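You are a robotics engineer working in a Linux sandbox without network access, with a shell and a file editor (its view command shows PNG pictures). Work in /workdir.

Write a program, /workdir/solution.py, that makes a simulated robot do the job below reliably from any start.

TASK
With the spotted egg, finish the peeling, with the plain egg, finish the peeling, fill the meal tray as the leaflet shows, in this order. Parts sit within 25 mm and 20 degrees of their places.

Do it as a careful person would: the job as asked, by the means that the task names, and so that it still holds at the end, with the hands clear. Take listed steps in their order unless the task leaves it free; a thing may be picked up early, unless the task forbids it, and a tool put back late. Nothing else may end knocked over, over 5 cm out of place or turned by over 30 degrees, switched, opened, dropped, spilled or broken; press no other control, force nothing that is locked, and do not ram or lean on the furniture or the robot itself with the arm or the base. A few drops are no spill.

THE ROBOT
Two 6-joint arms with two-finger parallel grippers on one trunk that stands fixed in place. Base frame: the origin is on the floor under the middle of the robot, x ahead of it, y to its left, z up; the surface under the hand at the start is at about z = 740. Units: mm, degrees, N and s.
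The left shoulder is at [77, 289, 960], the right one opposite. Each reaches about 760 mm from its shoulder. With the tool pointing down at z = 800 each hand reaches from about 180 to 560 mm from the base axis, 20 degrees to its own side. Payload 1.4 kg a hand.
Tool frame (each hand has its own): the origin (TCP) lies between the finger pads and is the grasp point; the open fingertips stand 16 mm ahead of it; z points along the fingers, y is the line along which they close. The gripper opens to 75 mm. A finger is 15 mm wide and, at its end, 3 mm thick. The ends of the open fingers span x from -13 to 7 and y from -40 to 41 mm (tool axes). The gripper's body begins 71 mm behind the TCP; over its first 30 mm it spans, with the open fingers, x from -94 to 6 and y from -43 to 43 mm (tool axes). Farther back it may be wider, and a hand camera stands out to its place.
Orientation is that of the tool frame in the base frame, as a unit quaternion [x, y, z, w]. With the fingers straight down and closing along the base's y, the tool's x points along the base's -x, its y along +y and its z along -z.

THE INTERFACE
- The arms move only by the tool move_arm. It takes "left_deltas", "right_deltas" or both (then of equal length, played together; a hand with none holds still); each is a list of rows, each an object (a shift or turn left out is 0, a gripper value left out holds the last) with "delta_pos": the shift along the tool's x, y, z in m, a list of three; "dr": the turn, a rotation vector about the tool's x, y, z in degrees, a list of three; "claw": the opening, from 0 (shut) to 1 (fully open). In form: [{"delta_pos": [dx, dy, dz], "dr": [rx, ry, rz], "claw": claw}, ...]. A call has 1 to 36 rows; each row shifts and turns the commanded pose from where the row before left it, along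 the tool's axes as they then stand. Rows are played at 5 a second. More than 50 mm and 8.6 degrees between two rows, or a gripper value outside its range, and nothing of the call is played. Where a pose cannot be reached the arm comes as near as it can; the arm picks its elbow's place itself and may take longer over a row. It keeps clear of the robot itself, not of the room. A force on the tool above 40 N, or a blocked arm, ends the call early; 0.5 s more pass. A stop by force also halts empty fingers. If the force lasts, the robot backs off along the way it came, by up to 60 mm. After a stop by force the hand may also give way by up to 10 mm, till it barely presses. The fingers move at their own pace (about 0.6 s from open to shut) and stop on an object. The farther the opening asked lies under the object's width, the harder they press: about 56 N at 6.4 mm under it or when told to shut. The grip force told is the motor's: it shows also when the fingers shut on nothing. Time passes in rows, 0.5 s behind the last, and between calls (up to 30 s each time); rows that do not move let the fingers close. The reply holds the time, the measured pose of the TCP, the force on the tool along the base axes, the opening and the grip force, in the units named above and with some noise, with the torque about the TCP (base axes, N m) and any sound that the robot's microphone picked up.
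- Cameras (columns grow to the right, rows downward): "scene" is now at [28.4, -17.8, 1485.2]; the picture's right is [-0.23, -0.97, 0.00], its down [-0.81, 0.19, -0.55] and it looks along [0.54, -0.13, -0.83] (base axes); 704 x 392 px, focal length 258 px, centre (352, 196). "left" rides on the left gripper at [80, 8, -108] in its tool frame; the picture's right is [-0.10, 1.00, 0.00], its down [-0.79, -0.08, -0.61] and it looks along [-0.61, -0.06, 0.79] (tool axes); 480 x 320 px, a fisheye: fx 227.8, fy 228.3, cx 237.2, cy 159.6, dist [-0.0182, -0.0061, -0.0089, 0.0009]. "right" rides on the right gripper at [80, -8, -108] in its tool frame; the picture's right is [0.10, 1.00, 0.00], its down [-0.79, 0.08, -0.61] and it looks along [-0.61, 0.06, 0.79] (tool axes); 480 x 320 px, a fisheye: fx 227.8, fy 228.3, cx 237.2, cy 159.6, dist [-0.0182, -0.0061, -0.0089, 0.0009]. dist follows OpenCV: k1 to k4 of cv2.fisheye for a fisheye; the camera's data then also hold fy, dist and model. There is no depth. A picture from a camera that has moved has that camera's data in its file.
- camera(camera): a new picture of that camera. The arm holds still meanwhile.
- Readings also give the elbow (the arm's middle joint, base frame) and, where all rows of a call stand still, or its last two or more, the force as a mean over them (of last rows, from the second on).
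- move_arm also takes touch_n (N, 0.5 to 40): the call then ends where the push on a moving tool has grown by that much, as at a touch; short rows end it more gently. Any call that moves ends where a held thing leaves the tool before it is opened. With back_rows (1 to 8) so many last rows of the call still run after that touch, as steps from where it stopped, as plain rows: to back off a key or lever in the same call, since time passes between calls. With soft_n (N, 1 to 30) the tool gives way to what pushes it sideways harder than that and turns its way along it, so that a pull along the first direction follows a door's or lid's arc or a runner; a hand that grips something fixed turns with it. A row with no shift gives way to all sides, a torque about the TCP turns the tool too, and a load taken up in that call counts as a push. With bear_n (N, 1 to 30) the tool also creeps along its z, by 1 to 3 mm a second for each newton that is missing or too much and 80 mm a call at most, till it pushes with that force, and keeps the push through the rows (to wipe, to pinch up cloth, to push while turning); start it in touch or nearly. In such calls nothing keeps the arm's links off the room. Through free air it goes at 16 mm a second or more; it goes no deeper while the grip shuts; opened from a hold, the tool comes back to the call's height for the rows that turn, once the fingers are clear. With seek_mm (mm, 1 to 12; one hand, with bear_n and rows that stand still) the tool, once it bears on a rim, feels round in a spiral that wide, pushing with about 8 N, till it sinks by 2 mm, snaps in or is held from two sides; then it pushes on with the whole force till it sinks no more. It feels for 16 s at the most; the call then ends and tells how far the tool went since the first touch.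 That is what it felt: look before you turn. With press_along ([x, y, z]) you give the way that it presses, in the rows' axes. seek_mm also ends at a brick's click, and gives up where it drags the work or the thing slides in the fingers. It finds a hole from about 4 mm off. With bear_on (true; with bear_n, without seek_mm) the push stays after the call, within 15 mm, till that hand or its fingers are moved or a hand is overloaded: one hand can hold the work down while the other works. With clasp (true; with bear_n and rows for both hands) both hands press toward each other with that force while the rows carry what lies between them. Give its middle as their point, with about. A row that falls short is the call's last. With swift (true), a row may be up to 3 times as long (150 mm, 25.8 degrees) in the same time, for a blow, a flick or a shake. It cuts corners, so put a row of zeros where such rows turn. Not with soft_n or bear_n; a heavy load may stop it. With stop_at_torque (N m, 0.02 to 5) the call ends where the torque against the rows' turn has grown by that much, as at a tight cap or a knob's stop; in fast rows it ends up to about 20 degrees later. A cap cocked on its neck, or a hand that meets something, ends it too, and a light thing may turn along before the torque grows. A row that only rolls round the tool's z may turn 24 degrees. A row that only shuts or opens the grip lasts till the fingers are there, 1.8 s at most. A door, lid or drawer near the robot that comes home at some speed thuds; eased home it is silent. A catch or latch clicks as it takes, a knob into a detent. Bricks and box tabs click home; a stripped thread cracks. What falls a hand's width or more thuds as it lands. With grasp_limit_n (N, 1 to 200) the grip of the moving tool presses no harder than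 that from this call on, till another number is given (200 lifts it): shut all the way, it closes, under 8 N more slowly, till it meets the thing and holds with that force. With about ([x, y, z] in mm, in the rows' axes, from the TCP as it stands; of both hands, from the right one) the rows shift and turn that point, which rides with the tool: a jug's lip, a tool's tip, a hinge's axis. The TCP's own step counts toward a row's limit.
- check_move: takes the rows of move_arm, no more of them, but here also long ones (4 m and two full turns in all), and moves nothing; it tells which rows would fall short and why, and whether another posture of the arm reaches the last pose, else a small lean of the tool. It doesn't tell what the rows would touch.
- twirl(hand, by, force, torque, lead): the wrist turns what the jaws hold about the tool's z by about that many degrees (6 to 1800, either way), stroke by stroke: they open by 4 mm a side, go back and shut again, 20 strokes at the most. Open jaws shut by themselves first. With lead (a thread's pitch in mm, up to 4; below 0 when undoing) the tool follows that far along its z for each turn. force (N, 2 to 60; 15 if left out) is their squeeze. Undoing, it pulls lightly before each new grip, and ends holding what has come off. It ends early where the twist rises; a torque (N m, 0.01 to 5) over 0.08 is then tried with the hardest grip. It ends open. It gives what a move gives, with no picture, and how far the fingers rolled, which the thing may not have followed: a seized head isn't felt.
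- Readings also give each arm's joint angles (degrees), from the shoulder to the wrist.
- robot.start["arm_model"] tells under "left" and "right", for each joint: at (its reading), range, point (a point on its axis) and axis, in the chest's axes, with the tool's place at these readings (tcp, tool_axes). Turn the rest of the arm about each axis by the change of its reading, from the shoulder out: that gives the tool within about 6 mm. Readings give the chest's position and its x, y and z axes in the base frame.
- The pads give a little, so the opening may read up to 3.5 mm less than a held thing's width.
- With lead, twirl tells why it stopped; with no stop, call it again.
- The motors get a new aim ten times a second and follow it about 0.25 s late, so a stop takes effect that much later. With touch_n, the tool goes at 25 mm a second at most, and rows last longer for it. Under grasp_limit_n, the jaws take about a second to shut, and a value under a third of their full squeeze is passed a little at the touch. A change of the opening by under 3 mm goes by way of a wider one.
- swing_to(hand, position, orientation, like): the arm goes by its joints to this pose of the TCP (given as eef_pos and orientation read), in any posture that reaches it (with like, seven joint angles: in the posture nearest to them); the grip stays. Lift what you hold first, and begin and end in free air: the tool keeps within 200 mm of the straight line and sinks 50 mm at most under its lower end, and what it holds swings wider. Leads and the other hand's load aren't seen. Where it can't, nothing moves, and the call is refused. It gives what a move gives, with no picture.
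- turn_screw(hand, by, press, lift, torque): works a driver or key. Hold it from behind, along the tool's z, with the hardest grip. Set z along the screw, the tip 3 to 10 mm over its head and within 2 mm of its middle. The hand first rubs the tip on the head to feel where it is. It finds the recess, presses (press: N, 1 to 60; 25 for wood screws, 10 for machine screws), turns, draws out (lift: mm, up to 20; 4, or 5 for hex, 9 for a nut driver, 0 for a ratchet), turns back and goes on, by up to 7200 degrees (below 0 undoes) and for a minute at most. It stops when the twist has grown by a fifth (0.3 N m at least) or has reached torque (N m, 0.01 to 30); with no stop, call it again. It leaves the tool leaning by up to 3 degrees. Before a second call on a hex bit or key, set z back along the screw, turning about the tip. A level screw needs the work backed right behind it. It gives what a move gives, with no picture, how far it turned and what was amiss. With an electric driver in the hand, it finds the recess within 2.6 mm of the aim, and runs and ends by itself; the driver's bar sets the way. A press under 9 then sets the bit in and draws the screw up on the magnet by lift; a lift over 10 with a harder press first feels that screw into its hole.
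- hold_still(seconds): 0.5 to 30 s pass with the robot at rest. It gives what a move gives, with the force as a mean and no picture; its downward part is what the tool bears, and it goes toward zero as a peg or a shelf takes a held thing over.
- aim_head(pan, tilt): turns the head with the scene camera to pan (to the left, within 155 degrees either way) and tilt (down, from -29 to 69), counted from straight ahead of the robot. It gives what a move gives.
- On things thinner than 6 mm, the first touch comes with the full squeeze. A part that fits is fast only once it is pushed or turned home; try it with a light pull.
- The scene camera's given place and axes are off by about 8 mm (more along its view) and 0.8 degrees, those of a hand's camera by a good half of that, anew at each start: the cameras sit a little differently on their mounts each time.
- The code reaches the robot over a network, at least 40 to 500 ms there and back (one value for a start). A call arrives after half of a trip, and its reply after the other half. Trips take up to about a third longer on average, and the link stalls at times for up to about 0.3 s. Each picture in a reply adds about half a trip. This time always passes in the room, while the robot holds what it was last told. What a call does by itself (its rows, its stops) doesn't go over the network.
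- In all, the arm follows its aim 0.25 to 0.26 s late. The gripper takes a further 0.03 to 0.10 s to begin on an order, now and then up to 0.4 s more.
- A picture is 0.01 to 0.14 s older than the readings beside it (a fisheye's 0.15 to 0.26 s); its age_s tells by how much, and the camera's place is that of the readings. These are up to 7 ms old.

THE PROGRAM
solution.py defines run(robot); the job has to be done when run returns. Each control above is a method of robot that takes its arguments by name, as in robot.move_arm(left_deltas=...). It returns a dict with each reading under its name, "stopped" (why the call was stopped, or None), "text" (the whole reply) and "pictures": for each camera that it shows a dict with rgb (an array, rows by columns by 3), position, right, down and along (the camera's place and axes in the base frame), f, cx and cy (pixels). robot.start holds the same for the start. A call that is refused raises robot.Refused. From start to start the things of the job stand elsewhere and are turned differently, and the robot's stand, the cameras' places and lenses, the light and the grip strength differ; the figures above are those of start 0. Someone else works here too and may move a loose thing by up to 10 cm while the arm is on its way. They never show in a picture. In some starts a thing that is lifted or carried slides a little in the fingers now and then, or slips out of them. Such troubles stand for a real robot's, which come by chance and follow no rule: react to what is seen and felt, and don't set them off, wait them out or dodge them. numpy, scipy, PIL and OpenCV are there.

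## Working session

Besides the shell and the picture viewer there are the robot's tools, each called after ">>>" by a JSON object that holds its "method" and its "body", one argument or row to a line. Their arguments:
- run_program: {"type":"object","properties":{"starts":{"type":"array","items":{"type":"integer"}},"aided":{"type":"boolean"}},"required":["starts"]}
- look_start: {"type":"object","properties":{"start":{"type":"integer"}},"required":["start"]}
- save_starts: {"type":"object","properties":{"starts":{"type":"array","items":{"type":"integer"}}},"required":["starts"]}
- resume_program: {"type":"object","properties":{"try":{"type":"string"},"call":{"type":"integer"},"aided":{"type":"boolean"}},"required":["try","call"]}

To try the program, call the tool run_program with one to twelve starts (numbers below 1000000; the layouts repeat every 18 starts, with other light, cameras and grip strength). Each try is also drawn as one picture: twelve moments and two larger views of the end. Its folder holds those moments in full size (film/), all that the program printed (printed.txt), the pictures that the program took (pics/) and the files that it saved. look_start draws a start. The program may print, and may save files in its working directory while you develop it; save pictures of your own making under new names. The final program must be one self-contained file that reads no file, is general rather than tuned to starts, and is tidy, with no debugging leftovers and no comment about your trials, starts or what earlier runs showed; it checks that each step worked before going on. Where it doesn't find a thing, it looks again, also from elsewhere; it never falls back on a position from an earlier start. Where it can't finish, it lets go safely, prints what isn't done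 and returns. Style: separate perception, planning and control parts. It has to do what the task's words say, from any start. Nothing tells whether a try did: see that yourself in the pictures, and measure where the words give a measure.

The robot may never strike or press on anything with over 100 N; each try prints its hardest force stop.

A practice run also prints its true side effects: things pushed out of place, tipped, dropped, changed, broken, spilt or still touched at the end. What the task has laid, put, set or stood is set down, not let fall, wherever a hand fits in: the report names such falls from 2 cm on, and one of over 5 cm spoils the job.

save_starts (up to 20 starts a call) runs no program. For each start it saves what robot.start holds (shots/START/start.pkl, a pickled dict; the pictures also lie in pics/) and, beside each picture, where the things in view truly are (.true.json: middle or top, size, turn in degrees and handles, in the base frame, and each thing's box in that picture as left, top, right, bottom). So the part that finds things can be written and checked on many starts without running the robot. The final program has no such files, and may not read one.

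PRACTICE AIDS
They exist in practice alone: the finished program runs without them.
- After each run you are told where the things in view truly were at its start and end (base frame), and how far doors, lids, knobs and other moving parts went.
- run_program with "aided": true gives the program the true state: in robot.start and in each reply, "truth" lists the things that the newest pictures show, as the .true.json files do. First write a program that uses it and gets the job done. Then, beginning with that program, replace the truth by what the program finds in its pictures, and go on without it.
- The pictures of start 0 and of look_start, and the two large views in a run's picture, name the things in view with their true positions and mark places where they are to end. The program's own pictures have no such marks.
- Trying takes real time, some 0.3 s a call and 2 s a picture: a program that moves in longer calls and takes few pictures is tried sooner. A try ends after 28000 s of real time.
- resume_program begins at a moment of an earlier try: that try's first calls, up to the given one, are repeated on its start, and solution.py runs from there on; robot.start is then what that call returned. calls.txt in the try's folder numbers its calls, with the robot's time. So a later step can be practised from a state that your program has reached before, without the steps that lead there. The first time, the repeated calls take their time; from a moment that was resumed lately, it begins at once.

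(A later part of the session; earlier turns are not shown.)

```bash
cd /workdir && ls && wc -l src/*.py && cat build.sh && cat src/a_geometry.py src/b_perception.py
```

```text
build.sh
dev
pics
runs
shots
solution.py
src
start0
tmp
   338 src/a_geometry.py
   656 src/b_perception.py
   556 src/c_planning.py
   182 src/d_control.py
   362 src/e_job.py
  2094 total
#!/bin/sh
# build.sh [extra files]: the parts in src/ joined into solution.py
cd /workdir && python - "$@" <<'PY'
import glob,sys
parts=[open(f).read().strip('\n') for f in sorted(glob.glob('src/[a-e]_*.py'))+sys.argv[1:]]
s='\n\n\n'.join(parts)+'\n'; compile(s,'solution.py','exec'); open('solution.py','w').write(s); print(len(s.split('\n')),'lines')
PY
"""Peel two eggs in their dish, then fill the meal tray as its leaflet shows.

Units are mm, degrees, N and s. A pose is a 4 x 4 matrix in the base frame;
most functions also take stacks of poses.
"""
from copy import copy
from dataclasses import dataclass, replace
from functools import cached_property

import cv2
import numpy as np
from scipy.ndimage import map_coordinates
from scipy.optimize import least_squares, linear_sum_assignment
from scipy.spatial.transform import Rotation

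# ======================================================================
# Geometry
# ======================================================================

X, Y, Z = np.eye(3)


def turn(axis, degrees):
    """Pose that turns about an axis through the origin."""
    vector = np.asarray(degrees, float)[..., None] * axis
    T = np.zeros(vector.shape[:-1] + (4, 4))
    R = Rotation.from_rotvec(vector.reshape(-1, 3), degrees=True).as_matrix()
    T[..., :3, :3] = R.reshape(vector.shape[:-1] + (3, 3))
    T[..., 3, 3] = 1
    return T


def shift(offset):
    """Pose that only shifts."""
    offset = np.asarray(offset, float)
    T = np.tile(np.eye(4), offset.shape[:-1] + (1, 1))
    T[..., :3, 3] = offset
    return T


def at(T):
    """Position of a pose."""
    return T[..., :3, 3]


def attitude(T):
    """The pose without its position."""
    return shift(-at(T)) @ T


def inverse(T):
    return np.linalg.inv(T)


def transform(T, points):
    return points @ np.swapaxes(T[..., :3, :3], -1, -2) + at(T)[..., None, :]


def nudged(T, step):
    """The pose shifted by step[:3] and turned about its own origin by step[3:] (base axes)."""
    return shift(at(T) + step[..., :3]) @ turn(step[..., 3:], 1.0) @ attitude(T)


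def step_between(A, B):
    """The step for which nudged(A, step) is B."""
    rotation = Rotation.from_matrix(B[:3, :3] @ A[:3, :3].T).as_rotvec(degrees=True)
    return np.r_[at(B) - at(A), rotation]


def yaw_of(T):
    return np.degrees(np.arctan2(T[..., 1, 0], T[..., 0, 0]))


def level(position, yaw):
    """Pose of a thing that lies level."""
    return shift(position) @ turn(Z, yaw)


def levelled(T):
    """The pose without its slant."""
    return level(at(T), yaw_of(T))


def wrap(angle, period=360.0):
    return (angle + period / 2) % period - period / 2


def norm(vectors):
    return np.linalg.norm(vectors, axis=-1)


def unit(vectors):
    return vectors / (norm(vectors)[..., None] + 1e-9)


def dot(a, b):
    return np.sum(a * b, axis=-1)


def ramp(value, zero, one):
    return np.clip((value - zero) / (one - zero), 0, 1)


def combinations(*values):
    """All combinations of the values, as one flat array for each."""
    return [grid.ravel() for grid in np.meshgrid(*values, indexing='ij')]


def tool_attitude(closing, lean=0.0, tilt=0.0):
    """Fingers down and closing along the yaw `closing`; `lean` tips the hand about that
    line toward its camera, and `tilt` takes that line out of the level."""
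    return turn(Z, np.asarray(closing) - 90) @ turn(X, tilt) @ turn(Y, 180 - np.asarray(lean))


def ground_grid(middle, reach, cell):
    """Points on a level grid about `middle`; rows run along x and columns along y."""
    xs, ys = (np.arange(-int(r / cell), int(r / cell) + 1) * cell for r in np.broadcast_to(reach, 2))
    return middle + np.stack(np.meshgrid(xs, ys, [0], indexing='ij'), -1)[:, :, 0]


# ---------------------------------------------------------------- the arms

SIDE = {'left': 1, 'right': -1}
UPPER_ARM, FOREARM, WRIST_LINK, SHOULDER_OFFSET = 264.0, 252.24, 74.0, 20.0
FOREARM_KINK = 13.76
WRIST_IN_TOOL = np.array([-44.0, 0.0, -166.3])
JOINT_LIMITS = np.array([[-140, 140], [-88, 118], [2, 175], [-88, 88], [-88, 88], [-118, 118]], float)
FULL_OPENING = 75.0
FINGERTIP = 16.0


def arm_base(hand):
    return np.array([60.0, 300.0 * SIDE[hand], 960.0])


def azimuth(hand, position):
    offset = position - arm_base(hand)
    return np.degrees(np.arctan2(offset[..., 1], offset[..., 0]))


def joints(hand, T):
    """Joint angles for a tool pose, and the length that the stretched arm would have to spare."""
    wrist = transform(T, WRIST_IN_TOOL[None])[..., 0, :] - arm_base(hand)
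    swing = np.arctan2(wrist[..., 1], wrist[..., 0])
    out = np.stack([np.cos(swing), np.sin(swing), 0 * swing], -1)
    x, z = T[..., :3, 0], T[..., :3, 2]
    pitch = np.arctan2(dot(z, out), -z[..., 2])
    r = dot(wrist, out) - WRIST_LINK * np.sin(pitch) - SHOULDER_OFFSET
    h = wrist[..., 2] + WRIST_LINK * np.cos(pitch)
    d = np.hypot(r, h)

    def corner(a, b, opposite):
        return np.degrees(np.arccos(np.clip((a * a + b * b - opposite ** 2) / (2 * a * b), -1, 1)))

    shoulder = np.degrees(np.arctan2(r, h)) - corner(UPPER_ARM, d, FOREARM)
    elbow = 180 - corner(UPPER_ARM, FOREARM, d) + FOREARM_KINK
    sideways = np.arcsin(np.clip(dot(z, np.cross(Z, out)), -1, 1))
    unrolled = -np.cos(pitch)[..., None] * out - np.sin(pitch)[..., None] * Z
    roll = np.arctan2(dot(x, np.cross(z, unrolled)), dot(x, unrolled))
    q = np.stack([np.degrees(swing), shoulder, elbow, 180 - np.degrees(pitch) - shoulder - elbow,
                  np.degrees(sideways), np.degrees(roll)], -1)
    return q, UPPER_ARM + FOREARM - d


def tool_pose(hand, q):
    """The tool pose for joint angles."""
    swing, shoulder, elbow, wrist, sideways, roll = np.moveaxis(q, -1, 0)
    return (shift(arm_base(hand)) @ turn(Z, swing) @ shift(SHOULDER_OFFSET * X)
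            @ turn(Y, shoulder) @ shift(UPPER_ARM * Z)
            @ turn(Y, elbow - FOREARM_KINK) @ shift(FOREARM * Z)
            @ turn(Y, wrist + FOREARM_KINK) @ shift(WRIST_LINK * Z)
            @ turn(X, -sideways) @ turn(Z, roll) @ shift(-WRIST_IN_TOOL))


def reach_margin(hand, T):
    """How far a tool pose lies inside the arm's reach: the least of mm and degrees to spare."""
    q, spare = joints(hand, T)
    return np.minimum(spare, np.minimum(q - JOINT_LIMITS[:, 0], JOINT_LIMITS[:, 1] - q).min(-1))


# ---------------------------------------------------------------- the things

TABLE_Z = 740.0


def rounded_rectangle(length, width, radius, z):
    angle = np.radians(np.repeat([0, 90, 180, 270], 7) + np.tile(np.linspace(0, 90, 7), 4))
    corners = np.repeat([[1, 1], [-1, 1], [-1, -1], [1, -1]], 7, 0) * [length / 2 - radius, width / 2 - radius]
    return np.c_[corners + radius * np.c_[np.cos(angle), np.sin(angle)], np.full(len(angle), z)]


def revolved(xs, radii):
    """Points on a body that is round about its x axis."""
    angle = np.radians(np.arange(0, 360, 12))
    return np.vstack([np.c_[np.full(len(angle), x), r * np.cos(angle), r * np.sin(angle)]
                      for x, r in zip(xs, radii)])


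def ovoid(size, taper=0.0):
    angle = np.radians(np.linspace(4, 176, 21))
    return revolved(np.cos(angle), np.sin(angle) * (1 - taper * np.cos(angle))) * np.array(size) / 2


@dataclass(frozen=True, eq=False)
class Kind:
    """A sort of thing. Its frame is at its middle, with x along its length."""
    name: str
    size: tuple
    corner: float           # radius of its corners, seen from above
    edge: float             # radius of its upper and lower edges
    period: float           # turn about the vertical after which it looks the same; 0 if round
    outline: np.ndarray     # points whose silhouette has the kind's colour

    @property
    def half(self):
        return np.array(self.size, float) / 2


EGG_TAPER = 0.12
EGG = Kind('egg', (56.5, 44, 44), 22, 22, 360, ovoid((56, 43.4, 43.4), EGG_TAPER))
ROLL = Kind('roll', (118, 37, 35), 17.5, 17.5, 180,
            revolved([-58, -56, -52, -47, -41, 41, 47, 52, 56, 58], [7, 11, 15, 17.2, 18, 18, 17.2, 15, 11, 7]) * [1, 0.98, 1.05])
TEMPEH = Kind('tempeh', (68, 44, 19), 4, 2, 180,
              np.vstack([rounded_rectangle(69 - cut, 45 - cut, 6, z)
                         for cut, z in ((4, -9.5), (0, -7), (0, 6), (4, 8.5))]))
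TUB = Kind('tub', (48, 48, 29), 24, 1, 0, rounded_rectangle(33.4, 33.4, 16.7, 15))
TANGERINE = Kind('tangerine', (52, 52, 46), 26, 23, 0, ovoid((54, 54, 54)))
DISH = Kind('dish', (210, 180, 30), 36, 0, 180,
            np.vstack([rounded_rectangle(210, 180, 36, 15), rounded_rectangle(186, 156, 25, -15)]))
PLATTER = Kind('platter', (200, 300, 14), 22, 0, 180, rounded_rectangle(200, 300, 22, 7))
TRAY = Kind('tray', (280, 216, 26), 18, 0, 360, rounded_rectangle(280, 216, 18, 13))

# The hollows of each vessel: floor thickness, how far the walls slope in, corner radius,
# and for each hollow its middle x, middle y, length and width at the rim.
HOLLOWS = {DISH: (3.0, 12.0, 33.0, [(0, 0, 204, 174)]),
           PLATTER: (4.0, 4.0, 19.0, [(0, 0, 194, 294)]),
           TRAY: (1.5, 4.0, 15.0, [(-73.4, 55.7, 110.2, 80.5), (22.5, 55.7, 62.4, 80.5), (95.8, 55.7, 66.3, 80.5),
                                   (-54.4, -45.7, 148.2, 101.7), (78.8, -45.7, 99.7, 101.7)])}

# A grid just above the dish's floor (its own frame), on which loose shell is mapped.
FLOOR_CELL = 2.0
DISH_FLOOR = ground_grid((HOLLOWS[DISH][0] + 3 - DISH.half[2]) * Z, DISH.half[:2] - 12, FLOOR_CELL)

# The leaflet's frame is at the middle of its lower edge, with x pointing behind it.
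LEAFLET_WIDTH, LEAFLET_LENGTH, LEAFLET_LEAN = 420.0, 297.0, 27.0

# What the leaflet shows, in its order: thing, kind, x, y and yaw in the tray's frame.
MEAL = (('spotted egg', EGG, -98.0, 55.7, 90.0), ('plain egg', EGG, -48.8, 55.7, 90.0),
        ('first roll', ROLL, -54.4, -22.7, 0.0), ('second roll', ROLL, -54.4, -68.7, 0.0),
        ('tempeh', TEMPEH, 78.8, -45.7, 0.0), ('tub', TUB, 22.5, 55.7, 0.0),
        ('tangerine', TANGERINE, 95.8, 55.7, 0.0))

# An egg's x points to its pointed end and its z to the patch that is already peeled.
# The shell that is left is in four pieces: opposite the patch, on the blunt end, and on both flanks.
UNDERSIDE, CAP, FLANKS = 'underside', 'blunt end', 'flanks'

# The edge of that shell: degrees round from the patch, and degrees from the pointed end.
SHELL_EDGE = np.array([[-180, 52], [-92, 43], [-55, 48], [-42, 58], [-30, 72], [-38, 103], [-20, 113], [-4, 121],
                       [18, 106], [35, 102], [38, 64], [78, 53], [180, 52]], float)


def on_egg(around, from_tip):
    """Points on an egg (its own frame) and its normals there."""
    around, from_tip = np.radians(around), np.radians(from_tip)
    sphere = np.stack([np.cos(from_tip), np.sin(from_tip) * np.sin(around), np.sin(from_tip) * np.cos(around)], -1)
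    return sphere * EGG.half * (1 - EGG_TAPER * sphere[:, :1] * [0, 1, 1]), unit(sphere / EGG.half)


def is_bare(points):
    """Which points on an egg (its own frame) had no shell to begin with."""
    around = np.degrees(np.arctan2(points[:, 1], points[:, 2]))
    from_tip = np.degrees(np.arccos(np.clip(points[:, 0] / EGG.half[0], -1, 1)))
    return from_tip < np.interp(around, np.sort(SHELL_EDGE[:, 0]), SHELL_EDGE[:, 1])


def prism_distance(points, half, corner, edge=0.0):
    """Signed distance to a box with rounded upright corners and rounded upper and lower edges."""
    dx, dy = abs(points[..., 0]) - half[0] + corner, abs(points[..., 1]) - half[1] + corner
    side = np.hypot(dx.clip(0), dy.clip(0)) + np.minimum(np.maximum(dx, dy), 0) - corner + edge
    dz = abs(points[..., 2]) - half[2] + edge
    return np.hypot(side.clip(0), dz.clip(0)) + np.minimum(np.maximum(side, dz), 0) - edge


def hollow_distance(kind, points, floor=True):
    """Signed distance to the free space inside a vessel (its own frame), which is open upward."""
    thickness, slope, corner, hollows = HOLLOWS[kind]
    inset = slope * ramp(points[..., 2], kind.half[2], thickness - kind.half[2])
    middle_z = thickness - kind.half[2] + 500 if floor else 0
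    return np.min([prism_distance(points - [x, y, middle_z], (length / 2 - inset, width / 2 - inset, 500), corner - inset)
                   for x, y, length, width in hollows], 0)


@dataclass(eq=False)
class Thing:
    name: str
    kind: Kind
    pose: np.ndarray = None

    def distance(self, points, floor=True):
        """Signed distance from points to the thing's surface; of a vessel, with or without its floor."""
        local = transform(inverse(self.pose), points)
        outside = prism_distance(local, self.kind.half, self.kind.corner, self.kind.edge)
        if self.kind in HOLLOWS:
            near = outside < 40
            outside[near] = np.maximum(outside[near], -hollow_distance(self.kind, local[near], floor))
        return outside

    def covers(self, position, margin=0.0):
        """Whether a position lies over or under the thing."""
        local = transform(inverse(self.pose), position[None])[0] * [1, 1, 0]
        return prism_distance(local, (*self.kind.half[:2], 500), self.kind.corner) < margin


class Table:
    """What stands on the table, as last seen."""

    def __init__(self):
        self.dish, self.tray, self.platter = (Thing(kind.name, kind) for kind in (DISH, TRAY, PLATTER))
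        self.foods = [Thing(name, kind) for name, kind, *_ in MEAL]
        self.leaflet = None
        self.litter = np.zeros(DISH_FLOOR.shape[:2])    # 1 where loose shell was last seen on the dish's floor

    @property
    def vessels(self):
        return [vessel for vessel in (self.dish, self.tray, self.platter) if vessel.pose is not None]

    @property
    def things(self):
        return self.vessels + [food for food in self.foods if food.pose is not None]

    @property
    def eggs(self):
        return [food for food in self.foods if food.kind is EGG]

    def at_rest(self, kind, position):
        """The position with the height that a thing of this kind has when it lies there."""
        floors = [HOLLOWS[v.kind][0] for v in self.vessels if kind not in HOLLOWS and v.covers(position)]
        return np.r_[position[:2], TABLE_Z + max(floors, default=0) + kind.half[2]]

# ======================================================================
# Perception
# ======================================================================

TABLE_TINT = np.array([-0.20, 0.21])    # log(red / green), log(blue / green) where steel is neutral
WORK_AREA = np.array([[200.0, -680.0], [920.0, 520.0]])
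SEARCH_REACH = 130.0                    # how far from its last place a hand's camera looks for a thing


def camera_pose(picture):
    u, _, vt = np.linalg.svd(np.array([picture['right'], picture['down'], picture['along']], float).T)
    T = shift(picture['position'])
    T[:3, :3] = u @ vt
    return T


< truncated lines 379-739 >
...ected[:3, :3], -2)
        return (0.01 + trust * 0.1) * alike[..., 0] + (0.01 + trust * 0.03) * alike[..., 2]

    scores, fits = matches.max(1) + likely(poses), []
    for _ in range(2):
        best = scores.argmax()
        middle = view.on_plane(view.project(position) + offsets[matches[best].argmax()], position[2])
        fits.append(fit_outline(view, EGG, shift(middle) @ attitude(poses[best]), spread, (5, 3, 2)))
        scores[(abs(wrap(yaw - yaw[best])) < 25) & (abs(wrap(roll - roll[best])) < 45)] = -9
    return max(fits, key=lambda fit: egg_match(view, fit.pose) + 0.2 * fit.agreeing + likely(fit.pose))


def egg_match(view, pose):
    return egg_matches(view, pose, [(0, 0)])[0]


def spottiness(view, pose):
    """Share of an egg's brown that is dark spots; NaN if too little of it shows."""
    size = int(4.5 * view.focal[0] / norm(at(pose) - at(view.pose))) * 2 + 1
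    red = np.log(cv2.GaussianBlur(view.rgb[..., 0].astype(np.float32), (0, 0), 0.6) + 6)
    dips = np.minimum(np.log(cv2.medianBlur(view.rgb[..., 0].copy(), size + 4) + 6.0) - red,
                      cv2.morphologyEx(red, cv2.MORPH_BLACKHAT, cv2.getStructuringElement(cv2.MORPH_ELLIPSE, (size, size))))
    pixels, facing = egg_pixels(view, pose @ turn(X, np.arange(-6, 7, 3)))
    brown = (facing * sample(view.seen, pixels) > 0.6) & ~EGG_BARE & (sample(view.orange, pixels) > 0.5)
    return np.mean(sample(dips, pixels)[brown] > 0.2) if brown.sum() > 60 else np.nan


def note_litter(view, table):
    """Update the map of loose shell wherever the picture shows the dish's floor."""
    view = copy(view)
    for egg in table.eggs:
        view.hide(transform(egg.pose, 1.12 * EGG.outline))
    points = transform(table.dish.pose, DISH_FLOOR)
    pixels = view.project(points)
    at_rim = view.along_to_plane(unit(points - at(view.pose)), TABLE_Z + DISH.size[2])
    visible = (sample(view.seen, pixels) > 0.99) & (hollow_distance(DISH, transform(inverse(table.dish.pose), at_rim)) < -5)
    shell = (visible * (sample(view.red > -0.25, pixels) > 0.9)).astype(np.uint8)
    table.litter = np.where(visible, cv2.morphologyEx(shell, cv2.MORPH_OPEN, np.ones((3, 3))), table.litter)


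def litter_at(table, points, radius):
    """Area (mm²) of the loose shell within a radius of each point, seen from above."""
    disc = norm(ground_grid(np.zeros(3), radius, FLOOR_CELL)) <= radius
    cells = (transform(inverse(table.dish.pose), points) - DISH_FLOOR[0, 0]) / FLOOR_CELL
    return sample(correlate(table.litter, disc), cells[..., 1::-1]) * FLOOR_CELL ** 2


# ---------------------------------------------------------------- the hand in its own camera

# Corners of an open finger's silhouette near its tip (tool frame): apex, inner edge, outer edge.
FINGER_EDGES = np.array([[10.7, 36.25, 20.0], [-11.0, 37.0, 4.0], [5.0, 46.9, -11.1]])


def mount_error(view, tool):
    """The step (base axes) from the camera's given pose to its true one, judged by where the
    open fingers appear; None if they can't be made out."""
    share = np.linspace(0.33, 1, 12)[:, None]
    lines = [(apex + share * (end - apex), np.tile(unit(end - apex), (12, 1)), apex + share * (other - apex))
             for apex, inner, outer in (transform(tool, FINGER_EDGES * [1, side, 1]) for side in (1, -1))
             for end, other in ((inner, outer), (outer, inner))]
    points, directions, inside = (np.vstack(column) for column in zip(*lines))
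    normals = image_normals(view, points, directions, inside)[1]
    darkness = -np.log(view.brightness + 10)
    shifts = np.stack(combinations(*[np.arange(-15, 15.1, 1.5)] * 2, np.arange(-24, 24.1, 4)), -1)
    shifts = shifts @ view.pose[:3, :3].T
    pixels = view.project(points - shifts[:, None])
    contrast = sample(darkness, pixels - 1.5 * normals) - sample(darkness, pixels + 2 * normals)
    step = np.r_[shifts[contrast.clip(-0.3, 0.3).sum(1).argmax()], 0, 0, 0]

    def finger_pixels(trial):
        return view.project(transform(view.pose @ inverse(nudged(view.pose, trial)), points))

    for reach in (2.5, 1.5):
        edges, found = find_steps(-view.brightness, np.ones_like(darkness), finger_pixels(step), normals, reach, 4)
        fit = least_squares(lambda trial: np.r_[dot(finger_pixels(trial) - edges, normals)[found], trial[3:] / 0.4],
                            step, loss='cauchy', f_scale=0.5)
        step = fit.x
    return step if np.sum(abs(fit.fun[:-3]) < 0.6) > 0.7 * len(points) else None


def hide_hand(view, tool, opening):
    """Mark what the hand's own fingers and body cover."""
    finger = np.array([[8, -0.8, 17], [8, 3, 17], [-8, -0.5, 12], [-70, 0, -36], [8, 0, -60], [8, 30, -52],
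                       [8, 33, -62]]) + opening / 2 * Y
    for side in (1, -1):
        view.hide(transform(tool, finger * [1, side, 1]))
    view.hide(transform(tool, np.stack(combinations([-94, 9], [-46, 46], [-110, -57]), -1)))


# ---------------------------------------------------------------- keeping track of the table

def share_in_view(view, thing):
    return sample(view.seen, view.project(silhouette(view, transform(thing.pose, thing.kind.outline))[0])).mean()


def is_plausible(view, kind, fit):
    """Whether a fit has the kind's outline and colour."""
    middle = kind.outline.mean(0)
    shrunk = transform(fit.pose, middle + (kind.outline - middle) * (0.93 if kind in HOLLOWS else 0.6))
    pixels = view.project(silhouette(view, shrunk)[0])
    seen = sample(view.seen, pixels)
    coloured = dot(sample(view.colour_of(kind), pixels), seen) > 0.5 * seen.sum()
    return (coloured and fit.visible > 0.3 and fit.agreeing > (0.45 if kind is EGG else 0.62)
            and (kind is not EGG or egg_match(view, fit.pose) > 0.15))


def turned_like(pose, kind, earlier):
    """Of a level pose and the same turned half round, the one nearer to an earlier pose."""
    flip = earlier is not None and kind.period > 0 and dot(pose[:3, 0], earlier[:3, 0]) < 0
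    return pose @ turn(Z, 180) if flip else pose


def fit_close_up(view, table, thing, guess, doubt):
    """Fit of a thing in a hand's picture, from a guess; `doubt` is that of the view's height and tilt."""
    kind = thing.kind
    if kind is EGG:
        return fit_egg(view, table.at_rest(kind, at(guess)), thing.pose, (5, 5, doubt[0], 4, 4, 10))
    guess = level(table.at_rest(kind, at(guess)), yaw_of(turned_like(guess, kind, thing.pose)))
    tilt = doubt[1] if kind in HOLLOWS else 0.1
    return fit_outline(view, kind, guess, (15, 15, doubt[0], tilt, tilt, 8 if kind.period else 0.1),
                       (20, 12, 7, 4, 2.5, 2) if kind in HOLLOWS else (12, 7, 4, 2.5, 2))


def find_close_up(view, table, thing, doubt, reach):
    """Fit of a thing where it last was or, failing that, within reach of there; None if there is none."""
    def acceptable(fit):
        taken = any(other is not thing and other.pose is not None and thing.kind not in HOLLOWS
                    and other.distance(at(fit.pose)[None])[0] < 0 for other in table.foods)
        return is_plausible(view, thing.kind, fit) and not taken

    def quality(fit):
        turned = abs(wrap(yaw_of(fit.pose) - yaw_of(thing.pose), thing.kind.period or 1))
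        strayed = norm(at(fit.pose) - at(thing.pose))
        return fit.agreeing + 0.5 * fit.visible - 0.15 * ramp(turned, 15, 80) - 0.15 * ramp(strayed, 15, 100)

    fits = list(filter(acceptable, [fit_close_up(view, table, thing, thing.pose, doubt)]))
    if reach and not (fits and fits[0].agreeing > (0.7 if thing.kind is EGG else 0.8)):
        hits = search(view, thing.kind, at(thing.pose), reach, table.leaflet, 1 if thing.kind in HOLLOWS else 3)
        guesses = [pose for _, pose in hits]
        if thing.kind in HOLLOWS:
            guesses += [shift(at(pose)) @ attitude(thing.pose) for pose in guesses]
        fits += filter(acceptable, (fit_close_up(view, table, thing, pose, doubt) for pose in guesses))
    return max(fits, key=quality, default=None)


def levelling_step(table, thing, pose, tool):
    """The rise and the tilt of the tool that would show a thing, seen at `pose`, level and at rest."""
    position = table.at_rest(thing.kind, at(pose))
    level_pose = level(position, yaw_of(pose)) if thing.kind in HOLLOWS else shift(position) @ attitude(pose)
    return step_between(tool, level_pose @ inverse(pose) @ tool) * [0, 0, 1, 1, 1, 0]


def note_pose(table, thing, pose):
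    position = table.at_rest(thing.kind, at(pose))
    thing.pose = shift(position) @ attitude(pose) if thing.kind is EGG else level(position, yaw_of(pose))


def note_vessel(table, vessel, pose, held=None):
    """Note a vessel's pose; what lies in it goes along."""
    before = vessel.pose
    inside = [food for food in table.foods if food is not held and food.pose is not None and vessel.covers(at(food.pose))]
    note_pose(table, vessel, pose)
    for food in inside:
        food.pose = vessel.pose @ inverse(before) @ food.pose


def push_back_leaflet(table, food):
    """Correct the leaflet's rough pose where a food, seen from close up, would lie under its edge."""
    if table.leaflet is not None:
        local = transform(inverse(table.leaflet) @ food.pose, food.kind.outline)
        table.leaflet = table.leaflet @ shift(np.max(local[abs(local[:, 1]) < LEAFLET_WIDTH / 2 - 30, 0] + 8, initial=0).clip(max=25) * X)


def fit_held(view, thing, tool):
    """Pose of a thing between the fingers, where it may have slid or swung; None if it can't be made out."""
    view = view.moved(inverse(tool))
    swing = 12 if thing.kind.period else 3
    fit = fit_outline(view, thing.kind, inverse(tool) @ thing.pose, (1.0, 0.7, 4, 3, swing, 4), (12, 7, 4, 2.5, 2))
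    return tool @ fit.pose if is_plausible(view, thing.kind, fit) else None


def hide_food(view, food):
    size = 2 * food.kind.half
    body = food.kind.outline if food.kind is not TUB else np.vstack(
        [rounded_rectangle(*size[:2], food.kind.corner, z) for z in (-size[2] / 2, size[2] / 2)])
    view.hide(transform(food.pose, body))


def gap_to(thing, position):
    """How far a position lies beside a thing, seen from above."""
    local = transform(inverse(levelled(thing.pose)), position[None])[0] * [1, 1, 0]
    return prism_distance(local, (*thing.kind.half[:2], 500), thing.kind.corner)


def inspect(view, table, tool, doubt, wanted=(), held=None):
    """Update the things near the hand from a picture of its camera, searching widely for the wanted ones.
    Returns the things shown and the error found in the tool's height and tilt."""
    def near(things, limit):
        close = [thing for thing in things if thing.pose is not None and thing is not held and
                 (thing in wanted or gap_to(thing, at(tool)) < limit and share_in_view(view, thing) > (0.35 if thing.kind in HOLLOWS else 0.65))]
        return sorted(close, key=lambda thing: (thing not in wanted, gap_to(thing, at(tool))))

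    shown, error = [], None
    for thing in near(table.vessels, 110) + near(table.foods, 140):
        reach = SEARCH_REACH if thing in wanted else 40
        fit = find_close_up(view, table, thing, doubt if error is None else (0.3, 0.3), reach)
        if fit is None:
            continue
        if error is None:
            error = levelling_step(table, thing, fit.pose, tool)
            change = nudged(tool, error) @ inverse(tool)
            view, fit.pose = view.moved(change), change @ fit.pose
        if thing.kind in HOLLOWS:
            note_vessel(table, thing, fit.pose, held)
        else:
            note_pose(table, thing, fit.pose)
            push_back_leaflet(table, thing)
        shown.append(thing)
    if all(egg in shown for egg in table.eggs):
        tell_eggs_apart(view, table)
    if table.dish in shown:
        note_litter(view, table)
    return shown, np.zeros(6) if error is None else error


def tell_eggs_apart(view, table):
    """Give the eggs, both in view, each other's pose if the plain one has the more spots."""
    spotted, plain = table.eggs
    if spottiness(view, plain.pose) > spottiness(view, spotted.pose) + 0.025:
        spotted.pose, plain.pose = plain.pose, spotted.pose


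def colour_misfit(view, kind, pose):
    """How far the colour at a pose lies from that of the kind, for the kinds that are all orange."""
    typical = {EGG: -0.48, TEMPEH: -0.63, TANGERINE: -0.9}
    pixels = view.project(transform(pose, 0.5 * kind.outline))
    return abs(np.median(sample(view.blue, pixels)) - typical[kind]) if kind in typical else 0.0


def find_alike(view, table, things):
    """Rough poses for things of one colour anywhere on the table, as far as they can be seen."""
    middle, reach = WORK_AREA.mean(0), np.ptp(WORK_AREA, axis=0) / 2
    places, costs = [], {}
    for kind in dict.fromkeys(thing.kind for thing in things):
        for score, pose in search(view, kind, np.r_[middle, TABLE_Z + kind.half[2]], reach, table.leaflet, len(things) + 2):
            position = view.on_plane(view.project(at(pose)), table.at_rest(kind, at(pose))[2])
            fit = fit_outline(view, kind, shift(position) @ attitude(pose), (8, 8, 0.1, 0.1, 0.1, 8), (4, 2.5, 2))
            if score + fit.agreeing < 0.9:
                continue
            place = next((k for k, other in enumerate(places) if norm(other - position) < 25), len(places))
            if place == len(places):
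                places.append(position)
            costs[kind, place] = (colour_misfit(view, kind, fit.pose) - score - 0.5 * fit.agreeing, fit.pose)
    matrix = np.full((len(things), len(places) + len(things)), 0.5)
    for row, thing in enumerate(things):
        expected = table.dish.pose if thing.pose is None and thing.kind is EGG else thing.pose
        for place, position in enumerate(places):
            strayed = 0.5 if expected is None else ramp(norm((position - at(expected))[:2]), 0, 200)
            matrix[row, place] = costs.get((thing.kind, place), [9])[0] + 0.8 * strayed
    return {things[row]: costs[things[row].kind, place][1]
            for row, place in zip(*linear_sum_assignment(matrix)) if place < len(places)}


def survey(view, table, held=None):
    """Update the table from a picture of the scene camera, and return the things that it shows.
    A pose known from close up is kept unless the thing has clearly moved."""
    if table.leaflet is None:
        table.leaflet = find_leaflet(view)
    foods = [food for food in table.foods if food is not held]
    shown = []
    for group in ([table.dish], [table.tray], [table.platter], *([food for food in foods if food.kind in kinds]
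                  for kinds in ((ROLL,), (TUB,), (EGG, TEMPEH, TANGERINE)))):
        for thing, pose in find_alike(view, table, group).items():
            shown.append(thing)
            if thing.pose is None and thing.kind is TRAY:
                pose = tray_direction(view, pose)
            if thing.pose is None or norm((at(pose) - at(thing.pose))[:2]) > 35:
                note_pose(table, thing, turned_like(pose, thing.kind, thing.pose))
    return shown
```

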